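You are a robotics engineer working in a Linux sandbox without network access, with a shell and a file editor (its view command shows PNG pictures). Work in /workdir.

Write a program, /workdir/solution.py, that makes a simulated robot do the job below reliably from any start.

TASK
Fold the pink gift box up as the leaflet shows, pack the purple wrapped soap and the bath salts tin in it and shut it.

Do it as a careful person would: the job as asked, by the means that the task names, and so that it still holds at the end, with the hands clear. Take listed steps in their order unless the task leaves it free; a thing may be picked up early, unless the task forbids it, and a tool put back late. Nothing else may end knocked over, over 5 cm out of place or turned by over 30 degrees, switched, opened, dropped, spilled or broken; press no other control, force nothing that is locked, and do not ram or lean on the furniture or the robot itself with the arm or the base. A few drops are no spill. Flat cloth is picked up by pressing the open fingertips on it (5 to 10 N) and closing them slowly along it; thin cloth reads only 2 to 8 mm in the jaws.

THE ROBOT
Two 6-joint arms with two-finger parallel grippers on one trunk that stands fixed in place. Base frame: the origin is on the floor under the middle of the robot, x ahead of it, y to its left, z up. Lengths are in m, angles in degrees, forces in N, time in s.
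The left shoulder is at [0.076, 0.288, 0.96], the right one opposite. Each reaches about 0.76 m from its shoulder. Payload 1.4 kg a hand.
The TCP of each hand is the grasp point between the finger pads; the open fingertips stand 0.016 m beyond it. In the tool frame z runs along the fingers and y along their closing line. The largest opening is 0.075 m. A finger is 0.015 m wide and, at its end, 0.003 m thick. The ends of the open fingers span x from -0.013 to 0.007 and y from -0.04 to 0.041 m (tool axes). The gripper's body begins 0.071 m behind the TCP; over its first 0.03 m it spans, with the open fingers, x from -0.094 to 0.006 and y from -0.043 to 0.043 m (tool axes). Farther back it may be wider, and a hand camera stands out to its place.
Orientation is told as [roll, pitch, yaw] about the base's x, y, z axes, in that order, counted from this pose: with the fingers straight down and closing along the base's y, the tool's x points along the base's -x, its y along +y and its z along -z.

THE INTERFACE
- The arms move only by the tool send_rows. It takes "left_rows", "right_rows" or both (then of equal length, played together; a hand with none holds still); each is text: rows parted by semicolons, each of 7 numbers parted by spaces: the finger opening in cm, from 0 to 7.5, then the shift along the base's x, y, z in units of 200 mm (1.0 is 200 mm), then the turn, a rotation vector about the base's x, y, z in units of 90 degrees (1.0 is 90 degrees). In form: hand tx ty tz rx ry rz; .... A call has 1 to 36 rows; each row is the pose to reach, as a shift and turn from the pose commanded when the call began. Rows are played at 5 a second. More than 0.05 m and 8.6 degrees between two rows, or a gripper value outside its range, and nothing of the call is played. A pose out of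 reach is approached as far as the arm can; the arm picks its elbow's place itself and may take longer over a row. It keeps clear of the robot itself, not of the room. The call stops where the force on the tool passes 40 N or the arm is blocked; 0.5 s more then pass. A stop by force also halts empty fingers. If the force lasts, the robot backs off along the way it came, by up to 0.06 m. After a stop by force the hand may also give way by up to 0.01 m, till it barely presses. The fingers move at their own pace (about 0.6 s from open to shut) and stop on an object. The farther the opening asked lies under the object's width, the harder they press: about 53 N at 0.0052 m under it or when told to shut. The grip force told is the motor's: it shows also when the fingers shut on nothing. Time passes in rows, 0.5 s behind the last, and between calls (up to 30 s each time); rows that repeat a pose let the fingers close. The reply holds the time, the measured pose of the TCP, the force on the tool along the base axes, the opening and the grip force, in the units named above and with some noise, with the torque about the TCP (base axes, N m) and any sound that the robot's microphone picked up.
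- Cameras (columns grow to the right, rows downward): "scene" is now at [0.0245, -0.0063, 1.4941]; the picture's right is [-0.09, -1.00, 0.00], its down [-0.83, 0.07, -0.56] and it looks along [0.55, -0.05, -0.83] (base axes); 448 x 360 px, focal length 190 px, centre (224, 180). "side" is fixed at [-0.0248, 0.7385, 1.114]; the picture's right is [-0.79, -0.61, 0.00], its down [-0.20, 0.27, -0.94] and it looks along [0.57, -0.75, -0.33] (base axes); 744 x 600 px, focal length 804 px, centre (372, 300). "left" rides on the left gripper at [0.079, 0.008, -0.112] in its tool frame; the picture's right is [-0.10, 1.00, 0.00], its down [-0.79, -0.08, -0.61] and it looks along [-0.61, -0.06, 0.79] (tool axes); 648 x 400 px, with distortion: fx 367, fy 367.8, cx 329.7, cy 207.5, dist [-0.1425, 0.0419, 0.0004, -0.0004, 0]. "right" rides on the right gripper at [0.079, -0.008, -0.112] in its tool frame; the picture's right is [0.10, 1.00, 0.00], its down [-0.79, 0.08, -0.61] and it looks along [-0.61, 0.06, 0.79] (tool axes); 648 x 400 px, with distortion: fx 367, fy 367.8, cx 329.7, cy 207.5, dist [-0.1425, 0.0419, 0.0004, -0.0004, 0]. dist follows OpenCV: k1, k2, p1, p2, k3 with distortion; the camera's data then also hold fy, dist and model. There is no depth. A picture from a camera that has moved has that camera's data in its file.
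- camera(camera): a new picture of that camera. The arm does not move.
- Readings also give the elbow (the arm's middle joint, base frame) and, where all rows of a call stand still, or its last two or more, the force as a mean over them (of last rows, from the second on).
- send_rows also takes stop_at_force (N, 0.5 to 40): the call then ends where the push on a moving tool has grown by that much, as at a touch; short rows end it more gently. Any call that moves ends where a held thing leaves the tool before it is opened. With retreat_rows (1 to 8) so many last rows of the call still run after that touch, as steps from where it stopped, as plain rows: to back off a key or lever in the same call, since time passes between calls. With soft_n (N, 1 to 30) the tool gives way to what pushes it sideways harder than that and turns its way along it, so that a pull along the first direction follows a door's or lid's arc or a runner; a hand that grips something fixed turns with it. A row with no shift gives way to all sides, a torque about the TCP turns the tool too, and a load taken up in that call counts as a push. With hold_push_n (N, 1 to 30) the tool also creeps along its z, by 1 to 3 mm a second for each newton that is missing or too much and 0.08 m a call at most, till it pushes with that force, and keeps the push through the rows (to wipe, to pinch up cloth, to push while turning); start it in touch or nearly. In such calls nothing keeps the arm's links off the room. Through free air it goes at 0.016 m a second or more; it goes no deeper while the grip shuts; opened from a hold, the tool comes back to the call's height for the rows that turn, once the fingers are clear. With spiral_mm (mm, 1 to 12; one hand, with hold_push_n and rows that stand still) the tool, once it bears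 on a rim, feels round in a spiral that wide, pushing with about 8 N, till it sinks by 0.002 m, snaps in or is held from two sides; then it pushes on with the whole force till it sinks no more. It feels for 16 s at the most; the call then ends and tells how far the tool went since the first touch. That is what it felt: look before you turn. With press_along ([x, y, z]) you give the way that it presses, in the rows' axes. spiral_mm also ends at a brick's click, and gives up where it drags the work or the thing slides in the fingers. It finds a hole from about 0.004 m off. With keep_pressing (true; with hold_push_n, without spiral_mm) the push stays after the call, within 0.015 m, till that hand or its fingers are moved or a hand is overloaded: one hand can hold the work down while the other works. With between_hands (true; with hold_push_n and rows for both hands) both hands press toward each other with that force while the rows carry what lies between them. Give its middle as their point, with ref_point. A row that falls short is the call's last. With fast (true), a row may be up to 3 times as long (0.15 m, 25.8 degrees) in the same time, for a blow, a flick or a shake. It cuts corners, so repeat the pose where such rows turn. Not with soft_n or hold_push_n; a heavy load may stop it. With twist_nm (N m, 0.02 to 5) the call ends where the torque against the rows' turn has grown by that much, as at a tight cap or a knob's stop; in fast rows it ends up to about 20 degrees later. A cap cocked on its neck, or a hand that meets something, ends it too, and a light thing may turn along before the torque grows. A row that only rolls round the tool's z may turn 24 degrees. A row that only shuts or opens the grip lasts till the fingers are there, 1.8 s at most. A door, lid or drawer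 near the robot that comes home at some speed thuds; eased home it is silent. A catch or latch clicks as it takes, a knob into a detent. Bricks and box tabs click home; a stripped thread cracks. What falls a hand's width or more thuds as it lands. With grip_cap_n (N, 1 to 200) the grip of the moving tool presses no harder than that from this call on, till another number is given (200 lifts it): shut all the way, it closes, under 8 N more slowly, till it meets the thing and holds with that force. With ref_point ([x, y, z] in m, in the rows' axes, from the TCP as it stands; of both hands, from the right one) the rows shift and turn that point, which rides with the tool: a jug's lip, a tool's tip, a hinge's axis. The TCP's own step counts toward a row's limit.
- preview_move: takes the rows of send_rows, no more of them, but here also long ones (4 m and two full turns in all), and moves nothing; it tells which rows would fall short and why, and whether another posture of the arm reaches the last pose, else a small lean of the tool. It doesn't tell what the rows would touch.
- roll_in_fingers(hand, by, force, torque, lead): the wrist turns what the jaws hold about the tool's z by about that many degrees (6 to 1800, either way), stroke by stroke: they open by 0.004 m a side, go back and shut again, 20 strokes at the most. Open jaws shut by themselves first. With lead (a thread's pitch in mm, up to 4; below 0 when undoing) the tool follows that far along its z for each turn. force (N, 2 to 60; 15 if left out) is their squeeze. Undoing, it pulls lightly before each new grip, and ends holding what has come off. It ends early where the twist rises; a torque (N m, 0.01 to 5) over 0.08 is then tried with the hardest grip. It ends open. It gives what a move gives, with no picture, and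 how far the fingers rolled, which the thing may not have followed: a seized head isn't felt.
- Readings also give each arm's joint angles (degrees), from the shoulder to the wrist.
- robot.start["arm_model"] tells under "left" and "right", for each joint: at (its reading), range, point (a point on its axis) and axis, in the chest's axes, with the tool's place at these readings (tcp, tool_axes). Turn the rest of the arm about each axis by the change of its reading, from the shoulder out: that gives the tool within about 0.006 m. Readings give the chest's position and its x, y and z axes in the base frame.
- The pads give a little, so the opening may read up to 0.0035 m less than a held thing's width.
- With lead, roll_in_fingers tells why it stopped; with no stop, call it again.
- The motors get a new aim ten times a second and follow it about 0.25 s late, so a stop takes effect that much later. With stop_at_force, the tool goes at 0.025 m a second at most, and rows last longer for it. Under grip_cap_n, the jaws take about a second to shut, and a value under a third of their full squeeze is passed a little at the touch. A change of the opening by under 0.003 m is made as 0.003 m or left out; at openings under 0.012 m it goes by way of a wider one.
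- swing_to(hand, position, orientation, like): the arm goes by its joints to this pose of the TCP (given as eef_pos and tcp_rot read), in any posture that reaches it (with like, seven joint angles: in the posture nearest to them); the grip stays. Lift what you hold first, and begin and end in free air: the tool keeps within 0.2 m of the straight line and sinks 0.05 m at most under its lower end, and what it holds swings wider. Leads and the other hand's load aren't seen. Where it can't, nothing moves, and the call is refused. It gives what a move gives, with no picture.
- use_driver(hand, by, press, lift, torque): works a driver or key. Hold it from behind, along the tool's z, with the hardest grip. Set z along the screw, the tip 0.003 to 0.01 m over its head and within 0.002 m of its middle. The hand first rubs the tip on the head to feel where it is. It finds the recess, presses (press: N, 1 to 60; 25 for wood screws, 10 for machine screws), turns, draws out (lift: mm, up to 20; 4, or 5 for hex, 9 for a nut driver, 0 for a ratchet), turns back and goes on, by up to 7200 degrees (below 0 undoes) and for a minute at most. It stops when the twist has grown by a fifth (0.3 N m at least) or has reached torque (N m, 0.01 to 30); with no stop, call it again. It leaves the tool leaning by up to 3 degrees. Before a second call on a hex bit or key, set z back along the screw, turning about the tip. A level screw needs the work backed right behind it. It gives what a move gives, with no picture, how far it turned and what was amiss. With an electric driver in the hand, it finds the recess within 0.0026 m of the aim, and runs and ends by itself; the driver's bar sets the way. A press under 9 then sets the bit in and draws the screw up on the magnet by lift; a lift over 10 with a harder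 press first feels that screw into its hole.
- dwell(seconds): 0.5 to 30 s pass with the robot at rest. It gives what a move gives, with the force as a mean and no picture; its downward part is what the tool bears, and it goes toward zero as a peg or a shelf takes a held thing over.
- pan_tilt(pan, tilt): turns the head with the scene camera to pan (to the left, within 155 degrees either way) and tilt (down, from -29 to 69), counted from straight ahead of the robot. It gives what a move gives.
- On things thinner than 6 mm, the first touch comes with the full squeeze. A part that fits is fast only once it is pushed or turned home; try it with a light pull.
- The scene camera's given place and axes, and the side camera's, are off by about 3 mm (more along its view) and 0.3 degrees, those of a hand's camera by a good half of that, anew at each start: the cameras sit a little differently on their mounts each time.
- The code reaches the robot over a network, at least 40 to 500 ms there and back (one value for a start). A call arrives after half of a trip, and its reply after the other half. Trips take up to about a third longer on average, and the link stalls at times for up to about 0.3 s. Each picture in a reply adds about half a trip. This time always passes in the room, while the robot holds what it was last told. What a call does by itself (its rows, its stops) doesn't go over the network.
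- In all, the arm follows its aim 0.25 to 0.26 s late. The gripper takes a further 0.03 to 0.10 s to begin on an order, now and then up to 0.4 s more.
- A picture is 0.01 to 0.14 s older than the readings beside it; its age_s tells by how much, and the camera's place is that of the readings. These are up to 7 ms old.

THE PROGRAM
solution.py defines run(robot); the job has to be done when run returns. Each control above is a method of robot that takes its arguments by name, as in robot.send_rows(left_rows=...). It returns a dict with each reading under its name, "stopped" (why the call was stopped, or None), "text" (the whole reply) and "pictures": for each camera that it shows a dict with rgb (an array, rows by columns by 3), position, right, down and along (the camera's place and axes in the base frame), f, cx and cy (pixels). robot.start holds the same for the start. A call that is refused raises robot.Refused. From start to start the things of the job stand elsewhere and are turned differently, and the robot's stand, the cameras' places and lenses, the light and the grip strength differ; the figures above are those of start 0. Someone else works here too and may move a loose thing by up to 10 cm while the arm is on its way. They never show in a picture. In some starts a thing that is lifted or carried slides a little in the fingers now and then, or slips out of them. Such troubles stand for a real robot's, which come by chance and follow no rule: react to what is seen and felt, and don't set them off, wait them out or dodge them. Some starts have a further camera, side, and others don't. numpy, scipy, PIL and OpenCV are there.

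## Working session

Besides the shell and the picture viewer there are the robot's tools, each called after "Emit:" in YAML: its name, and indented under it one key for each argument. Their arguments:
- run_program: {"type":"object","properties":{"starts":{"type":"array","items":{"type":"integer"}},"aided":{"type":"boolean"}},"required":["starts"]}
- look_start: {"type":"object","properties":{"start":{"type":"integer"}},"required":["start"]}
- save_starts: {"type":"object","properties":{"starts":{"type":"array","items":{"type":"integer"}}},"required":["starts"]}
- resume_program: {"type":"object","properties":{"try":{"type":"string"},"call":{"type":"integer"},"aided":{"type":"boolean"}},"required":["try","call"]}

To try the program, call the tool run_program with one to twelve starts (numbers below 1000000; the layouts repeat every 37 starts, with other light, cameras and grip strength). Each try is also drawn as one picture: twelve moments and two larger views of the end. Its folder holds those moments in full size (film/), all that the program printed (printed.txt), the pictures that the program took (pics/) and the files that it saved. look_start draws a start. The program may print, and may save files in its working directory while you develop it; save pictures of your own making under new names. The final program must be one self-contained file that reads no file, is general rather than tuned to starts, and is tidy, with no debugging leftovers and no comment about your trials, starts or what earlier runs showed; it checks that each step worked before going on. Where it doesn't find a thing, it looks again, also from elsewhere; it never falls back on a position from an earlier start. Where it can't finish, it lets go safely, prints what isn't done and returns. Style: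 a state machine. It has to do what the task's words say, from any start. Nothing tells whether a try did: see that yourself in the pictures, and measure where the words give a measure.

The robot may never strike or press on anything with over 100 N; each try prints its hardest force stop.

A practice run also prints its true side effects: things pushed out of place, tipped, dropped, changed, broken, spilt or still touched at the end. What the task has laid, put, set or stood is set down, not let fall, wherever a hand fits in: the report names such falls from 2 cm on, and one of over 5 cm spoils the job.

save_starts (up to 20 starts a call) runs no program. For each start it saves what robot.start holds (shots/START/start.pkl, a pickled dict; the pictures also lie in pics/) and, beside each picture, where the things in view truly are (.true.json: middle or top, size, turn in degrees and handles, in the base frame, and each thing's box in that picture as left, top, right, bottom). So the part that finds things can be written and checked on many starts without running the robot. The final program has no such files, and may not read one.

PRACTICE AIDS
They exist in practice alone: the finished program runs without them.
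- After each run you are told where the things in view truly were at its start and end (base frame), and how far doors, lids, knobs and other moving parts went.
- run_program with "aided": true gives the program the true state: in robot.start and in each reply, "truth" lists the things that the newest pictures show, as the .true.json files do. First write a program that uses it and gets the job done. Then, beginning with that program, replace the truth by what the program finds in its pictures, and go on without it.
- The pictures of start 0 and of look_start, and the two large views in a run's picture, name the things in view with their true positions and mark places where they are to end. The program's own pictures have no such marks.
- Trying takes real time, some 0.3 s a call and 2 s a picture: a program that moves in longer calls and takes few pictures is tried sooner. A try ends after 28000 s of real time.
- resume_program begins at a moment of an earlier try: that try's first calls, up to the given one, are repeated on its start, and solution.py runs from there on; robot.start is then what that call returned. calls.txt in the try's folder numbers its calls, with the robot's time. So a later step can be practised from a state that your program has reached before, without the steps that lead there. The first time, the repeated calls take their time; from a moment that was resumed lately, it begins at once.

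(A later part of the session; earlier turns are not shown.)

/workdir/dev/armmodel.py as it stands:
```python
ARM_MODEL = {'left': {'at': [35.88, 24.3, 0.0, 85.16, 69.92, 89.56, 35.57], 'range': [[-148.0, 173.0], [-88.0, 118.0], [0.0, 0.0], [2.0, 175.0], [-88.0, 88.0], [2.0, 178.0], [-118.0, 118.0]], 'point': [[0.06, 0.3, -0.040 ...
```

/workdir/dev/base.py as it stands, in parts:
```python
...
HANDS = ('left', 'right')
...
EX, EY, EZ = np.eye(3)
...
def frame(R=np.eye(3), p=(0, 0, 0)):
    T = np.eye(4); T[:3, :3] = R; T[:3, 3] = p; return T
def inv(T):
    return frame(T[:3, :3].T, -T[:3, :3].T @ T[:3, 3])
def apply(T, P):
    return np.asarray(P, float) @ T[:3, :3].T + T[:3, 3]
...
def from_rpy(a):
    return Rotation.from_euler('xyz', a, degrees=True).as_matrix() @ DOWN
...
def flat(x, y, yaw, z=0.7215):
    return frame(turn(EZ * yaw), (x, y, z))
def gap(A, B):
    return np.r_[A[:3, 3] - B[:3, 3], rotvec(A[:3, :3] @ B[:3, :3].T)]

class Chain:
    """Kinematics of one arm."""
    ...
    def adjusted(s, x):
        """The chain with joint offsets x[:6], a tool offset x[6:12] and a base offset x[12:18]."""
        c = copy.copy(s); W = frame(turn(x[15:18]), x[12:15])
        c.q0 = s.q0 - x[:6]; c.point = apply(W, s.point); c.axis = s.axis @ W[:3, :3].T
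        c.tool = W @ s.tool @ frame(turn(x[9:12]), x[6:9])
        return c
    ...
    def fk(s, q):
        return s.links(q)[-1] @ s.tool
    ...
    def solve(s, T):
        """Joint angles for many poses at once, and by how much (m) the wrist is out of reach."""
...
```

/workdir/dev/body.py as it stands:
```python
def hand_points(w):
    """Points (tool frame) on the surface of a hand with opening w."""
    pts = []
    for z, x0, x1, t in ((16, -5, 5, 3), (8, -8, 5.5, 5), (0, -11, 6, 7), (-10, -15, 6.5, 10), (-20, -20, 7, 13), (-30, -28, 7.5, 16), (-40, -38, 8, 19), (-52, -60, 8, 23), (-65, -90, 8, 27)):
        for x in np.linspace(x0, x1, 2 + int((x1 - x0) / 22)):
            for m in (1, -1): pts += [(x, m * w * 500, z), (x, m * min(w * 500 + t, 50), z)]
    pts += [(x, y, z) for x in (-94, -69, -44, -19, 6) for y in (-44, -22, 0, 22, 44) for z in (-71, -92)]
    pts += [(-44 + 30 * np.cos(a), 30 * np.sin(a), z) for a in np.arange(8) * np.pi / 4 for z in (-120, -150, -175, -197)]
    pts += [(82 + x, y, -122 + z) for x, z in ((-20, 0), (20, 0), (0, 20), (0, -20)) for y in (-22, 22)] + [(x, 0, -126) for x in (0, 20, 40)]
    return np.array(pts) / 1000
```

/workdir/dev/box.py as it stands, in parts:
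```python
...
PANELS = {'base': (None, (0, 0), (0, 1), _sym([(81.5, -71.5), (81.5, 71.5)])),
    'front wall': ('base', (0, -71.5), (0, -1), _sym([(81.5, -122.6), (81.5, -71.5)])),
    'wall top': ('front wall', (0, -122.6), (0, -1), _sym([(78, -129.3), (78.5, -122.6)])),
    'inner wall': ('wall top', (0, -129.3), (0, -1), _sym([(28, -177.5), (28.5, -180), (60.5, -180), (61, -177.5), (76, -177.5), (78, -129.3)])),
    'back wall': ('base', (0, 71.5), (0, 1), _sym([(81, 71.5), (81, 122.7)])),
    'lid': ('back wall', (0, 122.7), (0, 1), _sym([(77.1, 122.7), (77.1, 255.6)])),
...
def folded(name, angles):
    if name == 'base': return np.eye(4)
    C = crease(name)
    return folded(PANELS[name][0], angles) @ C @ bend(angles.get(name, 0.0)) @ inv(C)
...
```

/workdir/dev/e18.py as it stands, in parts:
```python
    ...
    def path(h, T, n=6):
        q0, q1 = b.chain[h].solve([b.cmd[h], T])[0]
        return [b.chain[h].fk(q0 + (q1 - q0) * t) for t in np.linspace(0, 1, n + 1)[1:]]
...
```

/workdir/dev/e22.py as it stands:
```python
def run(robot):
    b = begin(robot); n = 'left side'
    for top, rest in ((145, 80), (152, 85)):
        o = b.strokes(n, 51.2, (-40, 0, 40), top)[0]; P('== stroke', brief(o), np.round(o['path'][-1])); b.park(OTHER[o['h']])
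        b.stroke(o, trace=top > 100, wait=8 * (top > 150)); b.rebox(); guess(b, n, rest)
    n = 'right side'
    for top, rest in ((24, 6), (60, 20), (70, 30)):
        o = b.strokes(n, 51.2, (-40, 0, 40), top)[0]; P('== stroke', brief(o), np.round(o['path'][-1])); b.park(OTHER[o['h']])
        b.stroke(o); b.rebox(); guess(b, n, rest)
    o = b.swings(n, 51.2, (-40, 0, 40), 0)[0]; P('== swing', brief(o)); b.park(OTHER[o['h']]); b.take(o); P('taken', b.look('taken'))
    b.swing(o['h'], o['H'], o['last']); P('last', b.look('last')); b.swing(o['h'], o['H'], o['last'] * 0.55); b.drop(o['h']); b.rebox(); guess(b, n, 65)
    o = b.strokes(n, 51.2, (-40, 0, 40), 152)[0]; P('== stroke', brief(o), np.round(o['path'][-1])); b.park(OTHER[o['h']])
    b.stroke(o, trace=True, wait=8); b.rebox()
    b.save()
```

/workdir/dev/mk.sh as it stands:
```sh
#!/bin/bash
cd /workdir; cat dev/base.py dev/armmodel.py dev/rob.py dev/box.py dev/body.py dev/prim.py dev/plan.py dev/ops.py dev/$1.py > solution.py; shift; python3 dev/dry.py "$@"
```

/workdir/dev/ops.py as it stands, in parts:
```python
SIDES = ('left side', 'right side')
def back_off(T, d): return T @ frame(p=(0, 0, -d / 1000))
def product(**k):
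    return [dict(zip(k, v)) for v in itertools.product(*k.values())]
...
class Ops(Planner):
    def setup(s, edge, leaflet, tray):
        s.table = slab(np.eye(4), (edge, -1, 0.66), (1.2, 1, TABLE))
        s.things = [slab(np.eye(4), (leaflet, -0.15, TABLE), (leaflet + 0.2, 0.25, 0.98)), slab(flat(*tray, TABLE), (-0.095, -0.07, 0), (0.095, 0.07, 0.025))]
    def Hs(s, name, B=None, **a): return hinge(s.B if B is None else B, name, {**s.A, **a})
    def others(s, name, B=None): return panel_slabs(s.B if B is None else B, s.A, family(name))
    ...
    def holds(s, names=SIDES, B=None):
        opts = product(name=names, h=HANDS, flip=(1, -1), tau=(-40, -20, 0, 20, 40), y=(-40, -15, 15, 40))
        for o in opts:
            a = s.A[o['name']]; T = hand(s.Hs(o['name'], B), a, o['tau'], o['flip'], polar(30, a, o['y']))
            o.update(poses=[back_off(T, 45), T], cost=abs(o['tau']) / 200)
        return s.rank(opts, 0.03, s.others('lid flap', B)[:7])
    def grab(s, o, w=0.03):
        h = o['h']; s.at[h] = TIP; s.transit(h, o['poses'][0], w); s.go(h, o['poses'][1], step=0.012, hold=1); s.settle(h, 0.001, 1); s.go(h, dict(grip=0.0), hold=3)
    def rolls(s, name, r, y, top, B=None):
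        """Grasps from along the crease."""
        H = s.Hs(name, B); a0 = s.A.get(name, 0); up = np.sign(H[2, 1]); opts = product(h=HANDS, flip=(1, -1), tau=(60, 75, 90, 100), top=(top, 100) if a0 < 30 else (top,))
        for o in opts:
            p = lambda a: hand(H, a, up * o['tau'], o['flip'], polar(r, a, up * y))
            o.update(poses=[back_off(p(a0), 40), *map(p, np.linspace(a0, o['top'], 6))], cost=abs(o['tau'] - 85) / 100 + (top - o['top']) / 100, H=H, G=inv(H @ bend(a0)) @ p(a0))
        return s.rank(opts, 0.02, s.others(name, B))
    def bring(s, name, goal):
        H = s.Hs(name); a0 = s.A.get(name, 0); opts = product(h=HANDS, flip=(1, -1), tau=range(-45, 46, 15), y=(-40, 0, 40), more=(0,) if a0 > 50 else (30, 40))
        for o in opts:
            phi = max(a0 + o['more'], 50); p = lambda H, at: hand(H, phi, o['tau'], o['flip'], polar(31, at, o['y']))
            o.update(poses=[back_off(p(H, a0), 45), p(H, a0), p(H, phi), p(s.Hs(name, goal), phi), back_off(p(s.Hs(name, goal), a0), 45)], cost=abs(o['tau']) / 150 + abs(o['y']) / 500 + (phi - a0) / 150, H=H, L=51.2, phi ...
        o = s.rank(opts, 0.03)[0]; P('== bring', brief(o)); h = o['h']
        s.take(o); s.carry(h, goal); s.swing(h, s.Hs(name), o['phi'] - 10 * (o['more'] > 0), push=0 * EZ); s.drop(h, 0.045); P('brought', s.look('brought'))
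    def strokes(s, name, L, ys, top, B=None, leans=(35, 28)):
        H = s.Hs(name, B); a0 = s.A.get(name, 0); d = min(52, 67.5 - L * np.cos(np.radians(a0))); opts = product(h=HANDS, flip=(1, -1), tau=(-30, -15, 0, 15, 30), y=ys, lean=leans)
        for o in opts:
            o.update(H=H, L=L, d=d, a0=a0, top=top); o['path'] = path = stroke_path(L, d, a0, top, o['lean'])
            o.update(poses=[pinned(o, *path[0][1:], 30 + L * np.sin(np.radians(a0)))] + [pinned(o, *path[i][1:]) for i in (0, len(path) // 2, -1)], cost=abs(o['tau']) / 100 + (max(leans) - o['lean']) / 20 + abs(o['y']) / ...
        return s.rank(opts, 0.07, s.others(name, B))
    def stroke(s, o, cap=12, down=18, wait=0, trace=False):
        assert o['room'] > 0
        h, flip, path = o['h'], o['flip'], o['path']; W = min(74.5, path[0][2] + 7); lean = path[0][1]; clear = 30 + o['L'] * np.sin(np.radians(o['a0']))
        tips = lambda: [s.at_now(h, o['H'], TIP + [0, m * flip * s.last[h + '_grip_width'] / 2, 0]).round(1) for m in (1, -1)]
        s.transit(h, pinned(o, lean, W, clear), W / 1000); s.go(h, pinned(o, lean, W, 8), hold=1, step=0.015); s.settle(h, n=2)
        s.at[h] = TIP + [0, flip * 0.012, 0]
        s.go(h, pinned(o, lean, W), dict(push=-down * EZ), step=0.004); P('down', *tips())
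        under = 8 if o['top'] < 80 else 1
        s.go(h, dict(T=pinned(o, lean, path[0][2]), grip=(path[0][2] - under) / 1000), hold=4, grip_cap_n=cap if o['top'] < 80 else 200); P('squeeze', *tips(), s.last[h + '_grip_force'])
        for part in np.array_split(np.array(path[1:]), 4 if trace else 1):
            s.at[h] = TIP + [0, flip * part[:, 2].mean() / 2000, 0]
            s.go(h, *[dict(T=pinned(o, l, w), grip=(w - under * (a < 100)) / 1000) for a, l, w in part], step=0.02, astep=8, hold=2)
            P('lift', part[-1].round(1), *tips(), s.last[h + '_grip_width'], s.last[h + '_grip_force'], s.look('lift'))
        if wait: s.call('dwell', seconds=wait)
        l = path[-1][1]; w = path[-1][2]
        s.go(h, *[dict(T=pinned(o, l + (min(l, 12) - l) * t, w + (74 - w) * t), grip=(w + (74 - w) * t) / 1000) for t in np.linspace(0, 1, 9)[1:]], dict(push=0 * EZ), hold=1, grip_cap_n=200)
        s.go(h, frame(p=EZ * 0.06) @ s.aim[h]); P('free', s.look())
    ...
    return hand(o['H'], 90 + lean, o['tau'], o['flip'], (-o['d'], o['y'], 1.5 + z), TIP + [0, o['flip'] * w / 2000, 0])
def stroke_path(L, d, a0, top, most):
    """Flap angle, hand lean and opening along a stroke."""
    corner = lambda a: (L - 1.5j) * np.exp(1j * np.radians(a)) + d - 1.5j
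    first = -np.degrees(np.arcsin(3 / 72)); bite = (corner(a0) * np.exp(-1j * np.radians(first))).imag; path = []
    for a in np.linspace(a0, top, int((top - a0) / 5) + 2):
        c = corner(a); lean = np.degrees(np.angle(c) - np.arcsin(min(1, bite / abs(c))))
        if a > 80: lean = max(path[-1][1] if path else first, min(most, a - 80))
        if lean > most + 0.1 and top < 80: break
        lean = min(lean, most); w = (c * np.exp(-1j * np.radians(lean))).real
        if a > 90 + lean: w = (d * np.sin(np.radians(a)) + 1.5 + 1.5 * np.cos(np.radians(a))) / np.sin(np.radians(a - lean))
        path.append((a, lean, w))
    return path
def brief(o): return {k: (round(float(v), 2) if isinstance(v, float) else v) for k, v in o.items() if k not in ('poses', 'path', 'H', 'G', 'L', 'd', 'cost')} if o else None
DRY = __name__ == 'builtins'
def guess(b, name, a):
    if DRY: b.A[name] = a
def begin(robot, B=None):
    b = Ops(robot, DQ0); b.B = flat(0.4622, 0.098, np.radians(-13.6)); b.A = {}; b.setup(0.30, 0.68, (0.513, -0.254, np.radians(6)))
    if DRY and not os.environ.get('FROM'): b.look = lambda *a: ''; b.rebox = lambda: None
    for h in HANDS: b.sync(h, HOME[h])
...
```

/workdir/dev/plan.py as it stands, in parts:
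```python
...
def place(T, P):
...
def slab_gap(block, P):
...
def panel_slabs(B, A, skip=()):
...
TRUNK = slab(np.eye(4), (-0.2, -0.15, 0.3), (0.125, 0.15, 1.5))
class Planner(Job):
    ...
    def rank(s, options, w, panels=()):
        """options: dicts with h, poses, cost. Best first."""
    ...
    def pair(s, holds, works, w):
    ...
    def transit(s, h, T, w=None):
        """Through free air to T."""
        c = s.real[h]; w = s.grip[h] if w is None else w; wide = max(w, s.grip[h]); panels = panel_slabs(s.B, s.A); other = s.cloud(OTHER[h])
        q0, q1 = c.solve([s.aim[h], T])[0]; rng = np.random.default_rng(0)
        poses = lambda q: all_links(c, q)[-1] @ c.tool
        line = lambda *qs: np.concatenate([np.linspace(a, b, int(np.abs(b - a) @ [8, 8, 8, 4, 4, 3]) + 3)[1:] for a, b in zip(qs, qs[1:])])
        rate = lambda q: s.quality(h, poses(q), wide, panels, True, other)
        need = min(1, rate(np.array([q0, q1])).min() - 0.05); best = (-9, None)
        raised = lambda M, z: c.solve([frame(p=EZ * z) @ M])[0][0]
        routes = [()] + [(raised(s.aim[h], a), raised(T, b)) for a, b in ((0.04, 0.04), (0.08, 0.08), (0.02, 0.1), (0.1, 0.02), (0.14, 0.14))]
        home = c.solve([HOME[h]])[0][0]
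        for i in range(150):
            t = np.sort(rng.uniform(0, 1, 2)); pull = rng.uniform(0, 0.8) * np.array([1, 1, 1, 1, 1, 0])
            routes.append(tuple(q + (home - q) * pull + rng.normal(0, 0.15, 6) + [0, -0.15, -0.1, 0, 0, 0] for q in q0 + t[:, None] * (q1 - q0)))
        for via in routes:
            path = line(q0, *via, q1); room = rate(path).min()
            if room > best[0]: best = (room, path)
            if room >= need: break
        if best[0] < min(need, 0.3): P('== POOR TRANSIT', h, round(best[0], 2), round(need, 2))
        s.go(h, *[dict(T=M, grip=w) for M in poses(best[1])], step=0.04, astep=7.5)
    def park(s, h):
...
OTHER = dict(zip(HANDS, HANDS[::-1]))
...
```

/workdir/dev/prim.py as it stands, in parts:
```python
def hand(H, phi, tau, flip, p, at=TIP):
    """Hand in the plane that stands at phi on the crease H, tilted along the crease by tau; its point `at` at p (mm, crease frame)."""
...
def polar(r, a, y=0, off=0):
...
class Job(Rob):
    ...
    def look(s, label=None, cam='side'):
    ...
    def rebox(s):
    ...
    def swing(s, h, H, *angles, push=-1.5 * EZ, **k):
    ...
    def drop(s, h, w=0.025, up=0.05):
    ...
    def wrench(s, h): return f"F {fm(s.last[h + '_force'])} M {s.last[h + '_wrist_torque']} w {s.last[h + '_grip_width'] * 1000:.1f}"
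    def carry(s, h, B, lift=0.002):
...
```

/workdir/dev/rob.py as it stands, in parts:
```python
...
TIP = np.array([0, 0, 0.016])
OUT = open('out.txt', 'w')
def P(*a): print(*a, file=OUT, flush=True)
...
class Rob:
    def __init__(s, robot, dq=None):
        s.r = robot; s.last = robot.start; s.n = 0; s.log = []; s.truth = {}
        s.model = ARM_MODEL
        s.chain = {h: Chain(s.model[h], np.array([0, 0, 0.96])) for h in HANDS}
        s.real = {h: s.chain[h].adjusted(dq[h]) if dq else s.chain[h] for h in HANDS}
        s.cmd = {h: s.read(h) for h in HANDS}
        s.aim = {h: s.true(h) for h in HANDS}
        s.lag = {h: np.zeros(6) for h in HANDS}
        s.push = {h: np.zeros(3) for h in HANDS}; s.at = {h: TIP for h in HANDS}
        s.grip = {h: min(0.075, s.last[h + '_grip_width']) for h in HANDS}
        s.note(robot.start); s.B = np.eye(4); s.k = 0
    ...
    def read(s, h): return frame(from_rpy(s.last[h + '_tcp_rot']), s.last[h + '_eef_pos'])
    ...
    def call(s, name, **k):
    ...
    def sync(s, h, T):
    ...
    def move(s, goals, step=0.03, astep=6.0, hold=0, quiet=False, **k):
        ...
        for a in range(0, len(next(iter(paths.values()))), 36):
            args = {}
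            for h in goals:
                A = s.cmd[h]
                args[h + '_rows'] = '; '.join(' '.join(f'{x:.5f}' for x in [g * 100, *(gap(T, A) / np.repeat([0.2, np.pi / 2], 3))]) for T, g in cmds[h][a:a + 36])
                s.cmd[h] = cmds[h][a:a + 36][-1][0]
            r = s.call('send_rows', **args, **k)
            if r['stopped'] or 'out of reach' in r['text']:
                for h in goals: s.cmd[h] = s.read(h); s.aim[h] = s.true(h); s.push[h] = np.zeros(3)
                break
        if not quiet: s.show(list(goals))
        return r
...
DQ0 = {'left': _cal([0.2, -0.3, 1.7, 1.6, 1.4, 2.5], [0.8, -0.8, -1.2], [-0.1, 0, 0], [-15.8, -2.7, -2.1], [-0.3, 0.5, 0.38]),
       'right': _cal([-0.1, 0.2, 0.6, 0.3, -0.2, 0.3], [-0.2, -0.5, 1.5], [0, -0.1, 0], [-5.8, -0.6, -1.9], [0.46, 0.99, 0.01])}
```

Emit:
resume_program:
  try: "032_start0"
  call: 43
  aided: true

```text
start 0: the program crashed; ended at 210 s after 82 calls; force stops 0; side effects: none; picture: runs/034_start0/film.png
truly, at the start (base frame, m): pink gift box middle [0.462, 0.098, 0.721], turned -14.0 degrees; purple wrapped soap middle [0.556, -0.25, 0.734], turned -80.0 degrees; pink gift box inside top [0.463, 0.1, 0.723], turned -14.0 degrees; bath salts tin middle [0.47, -0.258, 0.734], turned -84.0 degrees; pink gift box left side middle [0.358, 0.124, 0.721], turned to -0.0 degrees (shut 90.0, open 0.0); pink gift box left front ear middle [0.335, 0.029, 0.721], turned to -0.0 degrees (shut 90.0, open 0.0); pink gift box front wall middle [0.439, 0.004, 0.721], turned to -0.0 degrees (shut 90.0, open 0.0); pink gift box left back ear middle [0.381, 0.218, 0.721], turned to 0.0 degrees (shut 90.0, open 0.0); pink gift box wall top middle [0.432, -0.024, 0.721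], turned to -0.0 degrees (shut 90.0, open 0.0); pink gift box inner wall middle [0.426, -0.052, 0.721], turned to -0.0 degrees (shut 90.0, open 0.0); pink gift box back wall middle [0.485, 0.193, 0.721], turned to -0.0 degrees (shut 90.0, open 0.0); pink gift box right side middle [0.566, 0.073, 0.721], turned to -0.0 degrees (shut 90.0, open 0.0); pink gift box right front ear middle [0.543, -0.021, 0.721], turned to -0.0 degrees (shut 90.0, open 0.0); pink gift box left lid wing middle [0.414, 0.308, 0.721], turned to 0.0 degrees (shut 90.0, open 0.0); pink gift box lid middle [0.507, 0.282, 0.721], turned to 0.0 degrees (shut 90.0, open 0.0); pink gift box right back ear middle [0.589, 0.167, 0.721], turned to 0.0 degrees (shut 90.0, open 0.0)
truly, at the end (base frame, m): pink gift box middle [0.455, 0.09, 0.722], turned 18.0 degrees; purple wrapped soap middle [0.556, -0.25, 0.734], turned -80.0 degrees; pink gift box inside top [0.454, 0.092, 0.723], turned 18.0 degrees; bath salts tin middle [0.47, -0.258, 0.734], turned -84.0 degrees; pink gift box right side middle [0.556, 0.124, 0.722], turned to 1.0 degrees (shut 90.0, open 0.0); pink gift box right back ear middle [0.526, 0.216, 0.722], turned to 0.0 degrees (shut 90.0, open 0.0); pink gift box back wall middle [0.424, 0.183, 0.722], turned to 0.0 degrees (shut 90.0, open 0.0); pink gift box right front ear middle [0.587, 0.031, 0.722], turned to 0.1 degrees (shut 90.0, open 0.0); pink gift box right lid wing middle [0.485, 0.303, 0.722], turned to 0.3 degrees (shut 90.0, open 0.0); pink gift box front wall middle [0.485, -0.002, 0.722], turned to 0.1 degrees (shut 90.0, open 0.0); pink gift box lid middle [0.395, 0.27, 0.722], turned to -0.0 degrees (shut 90.0, open 0.0); pink gift box left side middle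 [0.372, 0.063, 0.747], turned to 77.8 degrees (shut 90.0, open 0.0); pink gift box wall top middle [0.494, -0.03, 0.722], turned to -0.0 degrees (shut 90.0, open 0.0); pink gift box left back ear middle [0.342, 0.155, 0.746], turned to 0.1 degrees (shut 90.0, open 0.0); pink gift box inner wall middle [0.503, -0.057, 0.722], turned to -0.0 degrees (shut 90.0, open 0.0); gift box leaflet middle [0.763, 0.05, 0.853], turned -88.0 degrees
truly, parts that move: pink gift box left side turns from 90 (shut) to 0 (open) degrees: -0 at the start, -0 to 136.6 on the way, 77.8 at the end; pink gift box left front ear turns from 90 (shut) to 0 (open) degrees: -0 at the start, -3.8 to 0.1 on the way, 0.1 at the end; pink gift box front wall turns from 90 (shut) to 0 (open) degrees: -0 at the start, -0 to 0.3 on the way, 0.1 at the end; pink gift box left back ear turns from 90 (shut) to 0 (open) degrees: 0 at the start, -3.8 to 0.1 on the way, 0.1 at the end; pink gift box wall top turns from 90 (shut) to 0 (open) degrees: -0 at the start, -0 to -0 on the way, -0 at the end; pink gift box inner wall turns from 90 (shut) to 0 (open) degrees: -0 at the start, -0 to -0 on the way, -0 at the end; pink gift box back wall turns from 90 (shut) to 0 (open) degrees: -0 at the start, -0 to 0.3 on the way, 0 at the end; pink gift box right side turns from 90 (shut) to 0 (open) degrees: -0 at the start, -0 to 1.2 on the way, 1 at the end
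Traceback (most recent call last):
  File "solution.py", line 591, in run
    o = b.swings(n, 51.2, (-40, 0, 40), 0)[0]; P('== swing', brief(o)); b.park(OTHER[o['h']]); b.take(o); P('taken', b.look('taken'))
                                                                                               ~~~~~~^^^
  File "solution.py", line 501, in take
    assert o['room'] > -0.3
           ^^^^^^^^^^^^^^^^
AssertionError
```

```bash
cd /workdir; cut -c1-150 runs/034_start0/out.txt | grep -v '^down' | head -70
```

```text
#1 |l -232,274,213 e 1,-1,1 F 2,2,0 w45 | ls=56 | -22,-21,0 18 
#2 |r -37,-540,206 e -1,2,-6 F 0,0,-1 w30 | ls=56 | -22,-21,0 18 
box [ 0.4356  0.0828 18.2966] ls=56
== stroke {'h': 'left', 'flip': 1, 'tau': 0, 'y': -40, 'lean': 35, 'a0': 56.2, 'top': 145, 'room': 1.26, 'score': 0.98} [145.  35.  24.]
squeeze [-36.4 -37.7  -0.8] [ 29.6 -37.8  -3.3] 0.1
lift [80.9  5.  52.7] [-35.5 -37.1  -0.8] [ 16.1 -37.4   4.1] 0.0518 0.0 ls=80 | box -3,0,-1 18 
lift [105.5  25.5  44.9] [-38.  -36.9  -0.2] [  1.9 -37.2  18.8] 0.0442 0.0 ls=105 | box -3,0,-1 18 
lift [125.3  35.   32.5] [-39.1 -36.9  -0.2] [-12.9 -37.3  17.7] 0.0317 0.1 ls=125 | box -3,0,-1 18 
lift [145.   35.   24.1] [-37.1 -36.7  -0.1] [-17.4 -36.8  13.8] 0.0241 3.7 lbe=-4 lfe=-4 ls=137 | box -3,0,-1 18 
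free ls=73 | box -3,0,0 18 
box [ 0.4334  0.0817 18.2657] ls=73
== stroke {'h': 'left', 'flip': 1, 'tau': 0, 'y': -40, 'lean': 35, 'a0': 72.7, 'top': 152, 'room': 1.01, 'score': 0.97} [152.  35.  28.]
squeeze [-48.9 -38.5  -0.9] [ 17.  -38.3  -3.4] 0.0
lift [92.5 12.5 60.8] [-49.3 -37.8  -0.6] [  7.7 -38.   12. ] 0.0584 0.1 ls=94 | box -3,0,-1 18 
lift [112.4  32.3  53.5] [-52.4 -37.4  -0. ] [ -6.1 -37.8  28.7] 0.0545 0.1 ls=111 | box -3,0,-1 18 
lift [132.2  35.   39.3] [-52.3 -37.3  -0.3] [-20.4 -37.7  21.6] 0.0386 0.0 ls=131 | box -3,0,-1 18 
#36 send_rows stopped=stopped in row 6 (left hand): the held thing left the tool; the comman 
lift [152.   35.   27.6] [-31.1 -42.5  11.7] [ -9.6 -41.5  29.8] 0.0281 0.9 ls=119 | box 2,2,-1 18 
free ls=78 | box 20,2,0 18 
box [ 0.452   0.09   18.6403] ls=78
== stroke {'h': 'left', 'flip': -1, 'tau': 0, 'y': 40, 'lean': 35, 'a0': 1.0, 'top': 24, 'room': 1.57, 'score': 1.0} [24. 15. 66.]
squeeze [-5.3 34.  -1.7] [53.4 32.2 -2. ] 0.4
lift [24.  15.1 66.2] [-7.6 37.  -1.7] [48.5 35.3 15.5] 0.0587 0.0 ls=78 | box 1,0,-1 18 
free ls=78 | box 1,0,0 18 
box [ 0.4526  0.0899 18.4297] ls=78
== stroke {'h': 'left', 'flip': -1, 'tau': 0, 'y': 40, 'lean': 35, 'a0': 1.0, 'top': 60, 'room': 1.53, 'score': 1.0} [45. 32. 63.]
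squeeze [-5.5 33.8 -1.8] [55.1 31.7 -2.3] 0.4
lift [45.2 31.7 63.2] [-8.7 37.7 -1.3] [37.4 35.8 29.5] 0.0554 0.1 ls=78 | box 1,0,-1 18 
free ls=78 | box 1,0,0 18 
box [ 0.4536  0.0899 18.4297] ls=78
== stroke {'h': 'left', 'flip': -1, 'tau': 0, 'y': 40, 'lean': 35, 'a0': 1.0, 'top': 70, 'room': 1.48, 'score': 0.99} [45. 32. 63.]
squeeze [-5.9 33.7 -1.8] [54.2 31.9 -2.5] 0.3
lift [45.4 31.8 63.2] [-10.1  37.9  -1.3] [36.7 36.  29.6] 0.0561 0.1 ls=78 | box 0,0,-1 18 
free ls=78 | box 1,0,0 18 
box [ 0.4546  0.0902 18.266 ] ls=78
== swing {'h': 'left', 'flip': 1, 'tau': 45, 'y': -40, 'more': 30, 'last': 134, 'phi': 50, 'a0': 1.0, 'rg': 31.2, 'room': -2.03, 'score': -2.84}
```

```bash
cd /workdir; grep '^down' runs/034_start0/out.txt runs/033_start0/out.txt | head -9; python3 - <<'E'
import pickle
for n,k,r,c in pickle.load(open('runs/032_start0/log.pkl','rb')):
    if r.get('stopped'): print(r['stopped']); print([x.split()[0] for x in list(k.values())[0].split(';')], r['left_grip_width'],r['left_grip_force'],r['right_grip_width'],r['right_grip_force'])
E
ls runs/034_start0/my*; python3 - <<'E'
import cv2,glob
f=sorted(glob.glob('/workdir/runs/034_start0/my*'))
ims=[cv2.imread(f[i])[100:560,60:700] for i in (3,7,8,9)]
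import numpy as np
cv2.imwrite('/workdir/view/a.png',np.vstack([np.hstack(ims[:2]),np.hstack(ims[2:])]))
E
```

```text
runs/034_start0/out.txt:down [-37.9 -37.   -0.8] [ 36.  -37.1  -3.4]
runs/034_start0/out.txt:down [-50.  -37.2  -1.1] [ 23.9 -37.3  -3.6]
runs/034_start0/out.txt:down [-4.5 35.6 -2.6] [69.1 33.2 -2.3]
runs/034_start0/out.txt:down [-4.2 35.1 -2.8] [68.7 32.7 -2.4]
runs/034_start0/out.txt:down [-5.5 34.6 -2.9] [68.6 32.5 -2.4]
runs/033_start0/out.txt:down [-15.1   0.8  -0.8] [59.4  0.7 -3.4]
runs/033_start0/out.txt:down [-11.4  -2.4  -1.9] [61.5 -2.3 -4. ]
runs/033_start0/out.txt:down [-15.8  -0.4  -1.1] [56.5 -0.4 -3.4]
runs/033_start0/out.txt:down [-15.7  43.7  -2.3] [59.1 44.  -4.1]
stopped in row 5 (left hand): the held thing left the tool; the commanded pose is now the measured one
['1.20657', '1.20657', '1.20657', '0.76584', '0.76584', '0.76584', '0.00000', '0.00000', '0.00000', '0.00000', '0.00000', '0.00000'] 0.0086 3.0 0.0749 0.1
stopped in row 2 (right hand): the held thing left the tool; the commanded pose is now the measured one
['1.78558', '1.78558'] 0.0449 0.0 0.0162 1.8
runs/034_start0/my_001_side.jpg
runs/034_start0/my_002_side.jpg
runs/034_start0/my_003_side.jpg
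runs/034_start0/my_004_side.jpg
runs/034_start0/my_005_side.jpg
runs/034_start0/my_006_side.jpg
runs/034_start0/my_007_side.jpg
runs/034_start0/my_008_side.jpg
runs/034_start0/my_009_side.jpg
runs/034_start0/my_010_side.jpg
runs/034_start0/my_011_side.jpg
```

View /workdir/view/a.png

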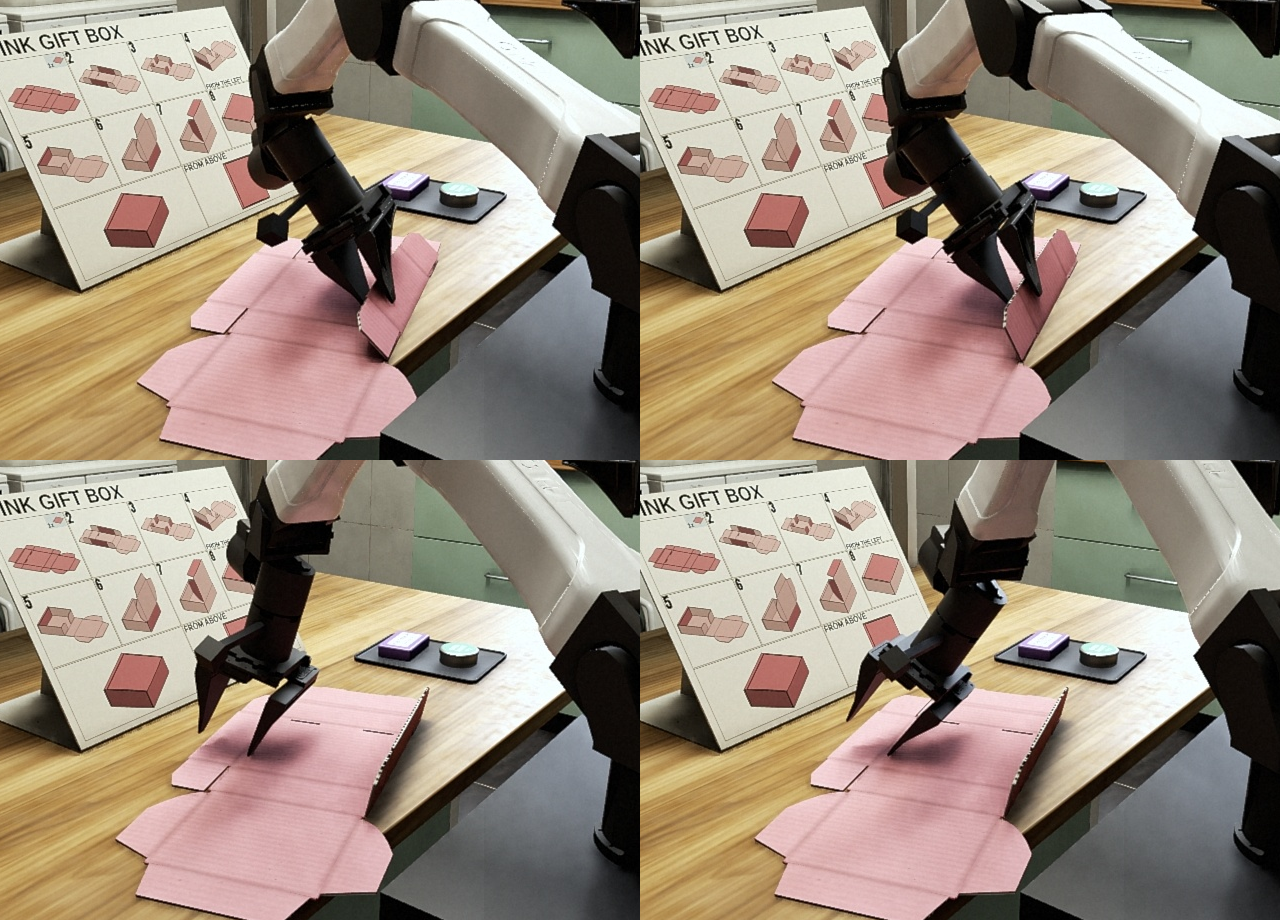

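```bash
cd /workdir; cat > dev/trace.py <<'E'
import os,sys; os.chdir('/tmp/dry')
for f in 'base armmodel rob box body prim plan'.split(): exec(open(f'/workdir/dev/{f}.py').read())
log=pickle.load(open(f'/workdir/runs/{sys.argv[1]}/log.pkl','rb')); h=sys.argv[2]; a,b=int(sys.argv[3]),int(sys.argv[4]); B=flat(*[float(x) for x in sys.argv[5].split(',')[:2]],np.radians(float(sys.argv[5].split(',')[2])))
c=Chain(ARM_MODEL[h],np.array([0,0,0.96])); r_=c.adjusted(DQ0[h])
for i,(n,k,r,cmd) in enumerate(log[a-1:b],a):
    if h+'_eef_pos' not in r: continue
    q=c.solve([frame(from_rpy(r[h+'_tcp_rot']),r[h+'_eef_pos'])])[0][0]; T=inv(B)@r_.fk(q); w=r[h+'_grip_width']; qc=c.solve([cmd[h]])[0][0]
    print(i,n,len(k.get(h+'_rows','').split(';')),[(apply(T,TIP+[0,m*w/2,0])*1000).round(1) for m in (1,-1)],'q',np.degrees(q).round(),'qc-q',np.degrees(qc-q).round(1),'F',r[h+'_force'],r[h+'_grip_force'],(r.get('stopped') or '')[:50])
E
ls runs/034_start0/; python3 - <<'E'
s=open('/workdir/dev/ops.py').read()
s+='''
def run(robot):
    try: work(robot)
    finally: pickle.dump(LOG, open('log.pkl', 'wb'))
'''
open('/workdir/dev/ops.py','w').write(s)
s=open('/workdir/dev/rob.py').read()
s=s.replace("s.log = [];","s.log = LOG;").replace("OUT = open(","LOG = []\nOUT = open(")
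open('/workdir/dev/rob.py','w').write(s)
E
sed -n '80,92p' runs/034_start0/calls.txt | cut -c1-100; python3 dev/trace.py 032_start0 left 46 53 0.4356,0.0828,18.3
```

```text
calls.txt
film
film.png
my_001_side.jpg
my_002_side.jpg
my_003_side.jpg
my_004_side.jpg
my_005_side.jpg
my_006_side.jpg
my_007_side.jpg
my_008_side.jpg
my_009_side.jpg
my_010_side.jpg
my_011_side.jpg
out.txt
pics
printed.txt
solution.py
80 139.5 s camera
81 148.2 s dwell
82 151.0 s send_rows
83 152.3 s send_rows
84 152.4 s camera
85 152.6 s camera
86 152.8 s camera
87 157.1 s send_rows
88 158.3 s send_rows
89 159.2 s send_rows
90 160.0 s send_rows
91 162.5 s send_rows
92 164.7 s send_rows
46 send_rows 1 [array([-14.9, 382.8, 212.6]), array([-29.5, 340.4, 213.2])] q [-25.   7. 104.  68.  88. -27.] qc-q [-0.2 -1.1  0.9 -0.9  0.3  0.4] F [1.3, -0.5, -0.7] 0.0 
47 send_rows 25 [array([141.2,  35.9,  37.5]), array([67.4, 36.6, 41. ])] q [ 21.  68.  46.  66.  86. -53.] qc-q [ 0.2 -1.4  3.6 -2.7 -0.3  0.2] F [-5.4, 2.3, 0.4] 0.0 
48 send_rows 3 [array([137.6,  37.7,   6.4]), array([63.8, 38.6, 10.6])] q [ 22.  70.  48.  62.  86. -53.] qc-q [ 0.1 -0.7  3.6 -2.9 -0.3  0.3] F [-0.8, -0.4, 1.0] 0.0 
49 send_rows 1 [array([139.7,  39.7,   8.5]), array([65.9, 40.3, 12.4])] q [ 21.  70.  48.  62.  87. -53.] qc-q [-0.1 -2.3  4.1 -3.4  0.2  0.8] F [-5.3, 1.4, 1.2] 0.0 
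50 send_rows 1 [array([139.8,  35.9,  10. ]), array([66. , 36.6, 13.6])] q [ 22.  70.  48.  62.  86. -53.] qc-q [ 0.1 -2.2  4.3 -3.2 -0.2  0.8] F [-1.6, 1.8, -0.1] 0.0 
51 send_rows 9 [array([138.5,  36.5,  -4.5]), array([65. , 36.8, -1.2])] q [ 22.  71.  48.  60.  87. -52.] qc-q [-0.1  4.4  6.4 -7.3 -2.9  0. ] F [-1.1, -1.1, 17.9] 0.1 
52 send_rows 6 [array([133.7,  36. ,  -3.4]), array([68.7, 36.4, -0.9])] q [ 22.  71.  50.  59.  87. -52.] qc-q [-0.   3.1  6.  -6.7 -3.   0.2] F [3.7, -1.3, 15.6] 11.6 
53 send_rows 13 [array([108.3,  37.8,  32.5]), array([65.5, 37.7, -0.5])] q [ 34.  48. 103.   1. 117. -46.] qc-q [ 0.4  3.5  4.9  2.8 -7.3  2.4] F [2.4, 0.0, 14.5] 0.0 
```

```bash
cd /workdir; python3 - <<'E'
s=open('dev/rob.py').read()
s=s.replace("s.push[h] = np.zeros(3)\n                break","s.push[h] = np.zeros(3); s.unsure.add(h)\n                break").replace("s.log = LOG;","s.log = LOG; s.unsure = set();")
open('dev/rob.py','w').write(s)
s=open('dev/plan.py').read()
s=s.replace('''        """Through free air to T."""
''','''        """Through free air to T."""
        if h in s.unsure: s.unsure.discard(h); s.sync(h, s.aim[h])
''')
open('dev/plan.py','w').write(s)
s=open('dev/ops.py').read()
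a=s.index("def stroke_path"); b=s.index("def brief")
s=s[:a]+'''def stroke_path(L, d, a0, top, most):
    """Flap angle, hand lean and opening along a stroke. The flap's edge sticks to the pad until it stands upright."""
    corner = lambda a: (L - 1.5j) * np.exp(1j * np.radians(a)) + d - 1.5j
    first = -np.degrees(np.arcsin(3 / 72)); bite = (corner(a0) * np.exp(-1j * np.radians(first))).imag; path = []
    sticking = lambda a: np.degrees(np.angle(corner(a)) - np.arcsin(min(1, bite / abs(corner(a)))))
    slides = sticking(90) < 25
    if not slides: top = min(top, 95, 24 if a0 < 3 else 95); top = max(a for a in np.arange(a0, top + 1) if sticking(a) <= most)
    for a in np.linspace(a0, top, int((top - a0) / 5) + 2):
        lean = max(sticking(min(a, 90)), min(most, a - 80)) if slides else sticking(a)
        w = (corner(a) * np.exp(-1j * np.radians(lean))).real
        if a > 90 + lean: w = (d * np.sin(np.radians(a)) + 1.5 + 1.5 * np.cos(np.radians(a))) / np.sin(np.radians(a - lean))
        path.append((a, lean, w))
    return path
'''+s[b:]
s=s.replace("leans=(35, 28)","leans=(42, 35, 28)").replace("o['path'] = path = stroke_path(L, d, a0, top, o['lean'])","o['path'] = path = stroke_path(L, d, a0, top, o['lean']); o['top'] = path[-1][0]").replace("(max(leans) - o['lean']) / 20","(top - o['top']) / 25 + (o['lean'] != 35) / 20")
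s=s.replace("under = 8 if o['top'] < 80 else 1","under = 8 if o['top'] < 96 else 0").replace("cap if o['top'] < 80 else 200","cap if o['top'] < 96 else 200")
s=s.replace("def brief(o)",'''def fold_flap(b, n, L, ys, top=137, wait=15):
    for i in range(8):
        o = b.strokes(n, L, ys, top)[0]; P('== stroke', brief(o)); b.park(OTHER[o['h']])
        b.stroke(o, wait=wait * (o['top'] > 130)); b.rebox(); guess(b, n, (o['top'] - 12) * 0.58)
        if o['top'] > 130: break
def brief(o)''')
open('dev/ops.py','w').write(s)
E
cat > dev/e23.py <<'E'
def ear(b, n, top=145):
    for i in range(2):
        sc, a, o = b.pair(b.holds([OTHER[n.split()[0]] + ' side']), b.rolls(n, 38, 3, top), 0.02); P('== ear', n, round(sc, 2), brief(a), brief(o))
        h = o['h']; b.park(h); b.grab(a); b.grab(o, 0.024); b.G = o['G']; P('held', b.look('held'))
        b.swing(h, o['H'], o['top'], push=0 * EZ); P('top', b.look('top'), b.wrench(h))
        if o['top'] > 120: b.call('dwell', seconds=10)
        b.swing(h, o['H'], o['top'] * 0.55, push=0 * EZ); b.drop(h, 0.02); b.drop(a['h']); b.rebox(); guess(b, n, o['top'] * 0.55)
        if o['top'] > 120: break
def work(robot):
    b = begin(robot)
    fold_flap(b, 'right side', 51.2, (-40, 0, 40))
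    b.bring('left side', flat(0.39, 0.05, np.radians(20))); b.rebox()
    for n in ('left front ear', 'right back ear'): ear(b, n)
    b.bring('left side', flat(0.39, 0.05, np.radians(-12))); b.rebox()
    for n in ('right front ear', 'left back ear'): ear(b, n)
E
FROM=032_start0:46 dev/mk.sh e23 2>&1 | tail -20
```

```text
Traceback (most recent call last):
  File "/workdir/dev/dry.py", line 44, in <module>
    f = Fake(st); g['run'](f); g['OUT'].close()
                  ~~~~~~~~^^^
  File "solution.py", line 592, in run
    try: work(robot)
         ~~~~^^^^^^^
  File "solution.py", line 607, in work
    b.bring('left side', flat(0.39, 0.05, np.radians(-12))); b.rebox()
    ~~~~~~~^^^^^^^^^^^^^^^^^^^^^^^^^^^^^^^^^^^^^^^^^^^^^^^^
  File "solution.py", line 533, in bring
    s.take(o); s.carry(h, goal); s.swing(h, s.Hs(name), o['phi'] - 10 * (o['more'] > 0), push=0 * EZ); s.drop(h, 0.045); P('brought', s.look('brought'))
    ~~~~~~^^^
  File "solution.py", line 503, in take
    assert o['room'] > -0.3
           ^^^^^^^^^^^^^^^^
AssertionError
```

```bash
cd /workdir; grep '^==' /tmp/dry/out.txt | cut -c1-260; sed -i "s/    b = begin(robot)$/    b = begin(robot); guess(b, 'left side', 78)/" dev/e23.py; FROM=032_start0:46 dev/mk.sh e23 2>&1 | tail -20 | cut -c1-260
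```

```text
== stroke {'h': 'left', 'flip': -1, 'tau': 0, 'y': 40, 'lean': 35, 'a0': 1.0, 'top': 24.0, 'room': 2.41, 'score': -3.48}
== stroke {'h': 'left', 'flip': -1, 'tau': 0, 'y': 40, 'lean': 42, 'a0': 6.96, 'top': 63.96, 'room': 2.43, 'score': -1.93}
== stroke {'h': 'left', 'flip': -1, 'tau': 0, 'y': 40, 'lean': 42, 'a0': 30.14, 'top': 95.14, 'room': 2.37, 'score': -0.69}
== stroke {'h': 'left', 'flip': -1, 'tau': 0, 'y': 0, 'lean': 35, 'a0': 48.22, 'top': 137.0, 'room': 1.38, 'score': 1.07}
== bring {'h': 'right', 'flip': 1, 'tau': 30, 'y': 0, 'more': 0, 'phi': 56.2, 'a0': 56.2, 'rg': 31, 'room': 0.49, 'score': 0.31}
== ear left front ear 1.09 {'name': 'right side', 'h': 'left', 'flip': -1, 'tau': 20, 'y': 40, 'room': 3.16, 'score': 1.05} {'h': 'right', 'flip': 1, 'tau': 60, 'top': 100, 'room': 0.7, 'score': 0.04}
== ear left front ear 0.99 {'name': 'right side', 'h': 'left', 'flip': -1, 'tau': 20, 'y': 40, 'room': 3.16, 'score': 1.05} {'h': 'right', 'flip': 1, 'tau': 60, 'top': 145, 'room': 0.18, 'score': -0.06}
== ear right back ear 1.58 {'name': 'left side', 'h': 'right', 'flip': 1, 'tau': 40, 'y': -40, 'room': 0.71, 'score': 0.55} {'h': 'left', 'flip': -1, 'tau': 90, 'top': 145, 'room': 1.6, 'score': 1.03}
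== bring {'h': 'left', 'flip': 1, 'tau': -45, 'y': -40, 'more': 0, 'phi': 56.2, 'a0': 56.2, 'rg': 31, 'room': -1.07, 'score': -1.5}
Traceback (most recent call last):
  File "/workdir/dev/dry.py", line 44, in <module>
    f = Fake(st); g['run'](f); g['OUT'].close()
                  ~~~~~~~~^^^
  File "solution.py", line 592, in run
    try: work(robot)
         ~~~~^^^^^^^
  File "solution.py", line 608, in work
    for n in ('right front ear', 'left back ear'): ear(b, n)
                                                   ~~~^^^^^^
  File "solution.py", line 597, in ear
    h = o['h']; b.park(h); b.grab(a); b.grab(o, 0.024); b.G = o['G']; P('held', b.look('held'))
        ~^^^^^
TypeError: 'NoneType' object is not subscriptable
```

```bash
cd /workdir; python3 - <<'E'
s=open('dev/ops.py').read()
a=s.index("    def bring("); b=s.index("    def strokes(")
s=s[:a]+'''    def fits(s, B):
        P = np.vstack([place(B @ folded(k, s.A), np.c_[np.vstack([v[3], (v[3] + np.roll(v[3], 1, 0)) / 2]), np.zeros(2 * len(v[3]))] / 1000) for k, v in PANELS.items()])
        return min(slab_gap(b, P).min() for b in s.things + [TRUNK]) > 0.012 and P[:4, 0].min() > s.edge - 0.01
    def carriers(s, goal):
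        opts = product(name=[n for n in SIDES if s.A.get(n, 0) > 60], h=HANDS, flip=(1, -1), tau=range(-40, 41, 20), y=(-35, 0, 35))
        for o in opts:
            a = s.A[o['name']]; T, U = (hand(s.Hs(o['name'], B), a, o['tau'], o['flip'], polar(30, a, o['y'])) for B in (s.B, goal))
            o.update(poses=[back_off(T, 45), T, U, back_off(U, 45)], cost=abs(o['tau']) / 150 + abs(o['y']) / 300)
        return s.rank(opts, 0.03)
    def arrange(s, rate, good=0.8):
        """Moves the box to a place where rate(pose) is good."""
        best = (rate(s.B) + 0.15, None, None); yaw = np.arctan2(s.B[1, 0], s.B[0, 0])
        goals = [flat(x, y, yaw + np.radians(a)) for x in np.arange(0.32, 0.51, 0.045) for y in np.arange(-0.05, 0.26, 0.05) for a in range(-60, 61, 15)]
        far = lambda B: np.linalg.norm(gap(B, s.B) * [1, 1, 1, 0.2, 0.2, 0.2])
        for B in sorted(goals, key=far):
            if best[0] >= good: break
            if not s.fits(B): continue
            score = rate(B)
            if score > best[0]:
                o = s.carriers(B)[0]
                if o['room'] > 0.3: best = (score, B, o)
        score, B, o = best
        if B is not None:
            P('== arrange', round(score, 2), B[:2, 3].round(3), np.degrees(np.arctan2(B[1, 0], B[0, 0])).round(), brief(o))
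            s.park(OTHER[o['h']]); s.grab(o); s.carry(o['h'], B); s.drop(o['h']); s.rebox()
'''+s[b:]
s=s.replace("s.table = slab","s.edge = edge; s.table = slab")
s=s.replace('''        return s.rank(opts, 0.03, s.others('lid flap', B)[:7])''','''        return s.rank(opts, 0.03, panel_slabs(s.B if B is None else B, s.A, [k for k in PANELS if 'side' in k or 'ear' in k]))''')
s=s.replace("top=(top, 100) if a0 < 30 else (top,)","top=(top,)")
s=s.replace("def fold_flap(","""def with_holder(b, works, names, w):
    def plan(B):
        ws = works(B)
        return b.pair(b.holds(names, B), ws, w) if ws[0]['room'] > 0.3 else (-9, None, None)
    b.arrange(lambda B: plan(B)[0], 1.6); sc, a, o = plan(b.B); P('== pair', round(sc, 2), brief(a), brief(o))
    return a, o
def fold_flap(""")
open('dev/ops.py','w').write(s)
E
cat > dev/e23.py <<'E'
def ear(b, n, top=145):
    a, o = with_holder(b, lambda B: b.rolls(n, 38, 3, top, B), [OTHER[n.split()[0]] + ' side'], 0.02)
    h = o['h']; b.park(h); b.grab(a); b.grab(o, 0.024); b.G = o['G']; P('held', b.look('held'))
    b.swing(h, o['H'], o['top'], push=0 * EZ); P('top', b.look('top'), b.wrench(h))
    b.call('dwell', seconds=10)
    b.swing(h, o['H'], o['top'] * 0.55, push=0 * EZ); b.drop(h, 0.02); b.drop(a['h']); b.rebox(); guess(b, n, o['top'] * 0.55)
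def work(robot):
    b = begin(robot); guess(b, 'left side', 78)
    fold_flap(b, 'right side', 51.2, (-40, 0, 40))
    for n in ('left front ear', 'right back ear', 'left back ear', 'right front ear'): ear(b, n)
E
time FROM=032_start0:46 dev/mk.sh e23 2>&1 | tail -12 | cut -c1-260; sed -n '62,68p' runs/034_start0/calls.txt
```

```text
== stroke {'h': 'left', 'flip': -1, 'tau': 0, 'y': 40, 'lean': 35, 'a0': 1.0, 'top': 24.0, 'room': 2.41, 'score': -3.48}
== stroke {'h': 'left', 'flip': -1, 'tau': 0, 'y': 40, 'lean': 42, 'a0': 6.96, 'top': 63.96, 'room': 2.43, 'score': -1.93}
== stroke {'h': 'left', 'flip': -1, 'tau': 0, 'y': 40, 'lean': 42, 'a0': 30.14, 'top': 95.14, 'room': 2.37, 'score': -0.69}
== stroke {'h': 'left', 'flip': -1, 'tau': 0, 'y': 0, 'lean': 35, 'a0': 48.22, 'top': 137.0, 'room': 1.38, 'score': 1.07}
== pair 1.97 {'name': 'right side', 'h': 'left', 'flip': -1, 'tau': 20, 'y': 40, 'room': 1.02, 'score': 0.95} {'h': 'right', 'flip': 1, 'tau': 90, 'top': 145, 'room': 1.29, 'score': 1.01}
== pair 1.92 {'name': 'left side', 'h': 'right', 'flip': 1, 'tau': 20, 'y': 40, 'room': 1.18, 'score': 0.96} {'h': 'left', 'flip': -1, 'tau': 75, 'top': 145, 'room': 1.28, 'score': 0.96}
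== arrange 1.97 [0.41 0.1 ] -12.0 {'name': 'left side', 'h': 'left', 'flip': 1, 'tau': -20, 'y': 0, 'room': 1.0, 'score': 0.92}
== pair 1.97 {'name': 'right side', 'h': 'right', 'flip': 1, 'tau': -40, 'y': -40, 'room': 3.16, 'score': 0.95} {'h': 'left', 'flip': -1, 'tau': 90, 'top': 145, 'room': 1.43, 'score': 1.02}
== arrange 2.0 [0.41 0.  ] -27.0 {'name': 'left side', 'h': 'left', 'flip': -1, 'tau': 0, 'y': 0, 'room': 1.11, 'score': 1.06}
== pair 2.0 {'name': 'left side', 'h': 'left', 'flip': -1, 'tau': 0, 'y': -40, 'room': 2.2, 'score': 1.11} {'h': 'right', 'flip': 1, 'tau': 90, 'top': 145, 'room': 0.9, 'score': 0.89}
rows 979
62 119.0 s send_rows
63 120.3 s send_rows
64 120.4 s camera
65 120.7 s camera
66 120.9 s camera
67 122.9 s send_rows
68 124.8 s send_rows
real	0m4.591s
user	0m4.732s
sys	0m0.056s
```

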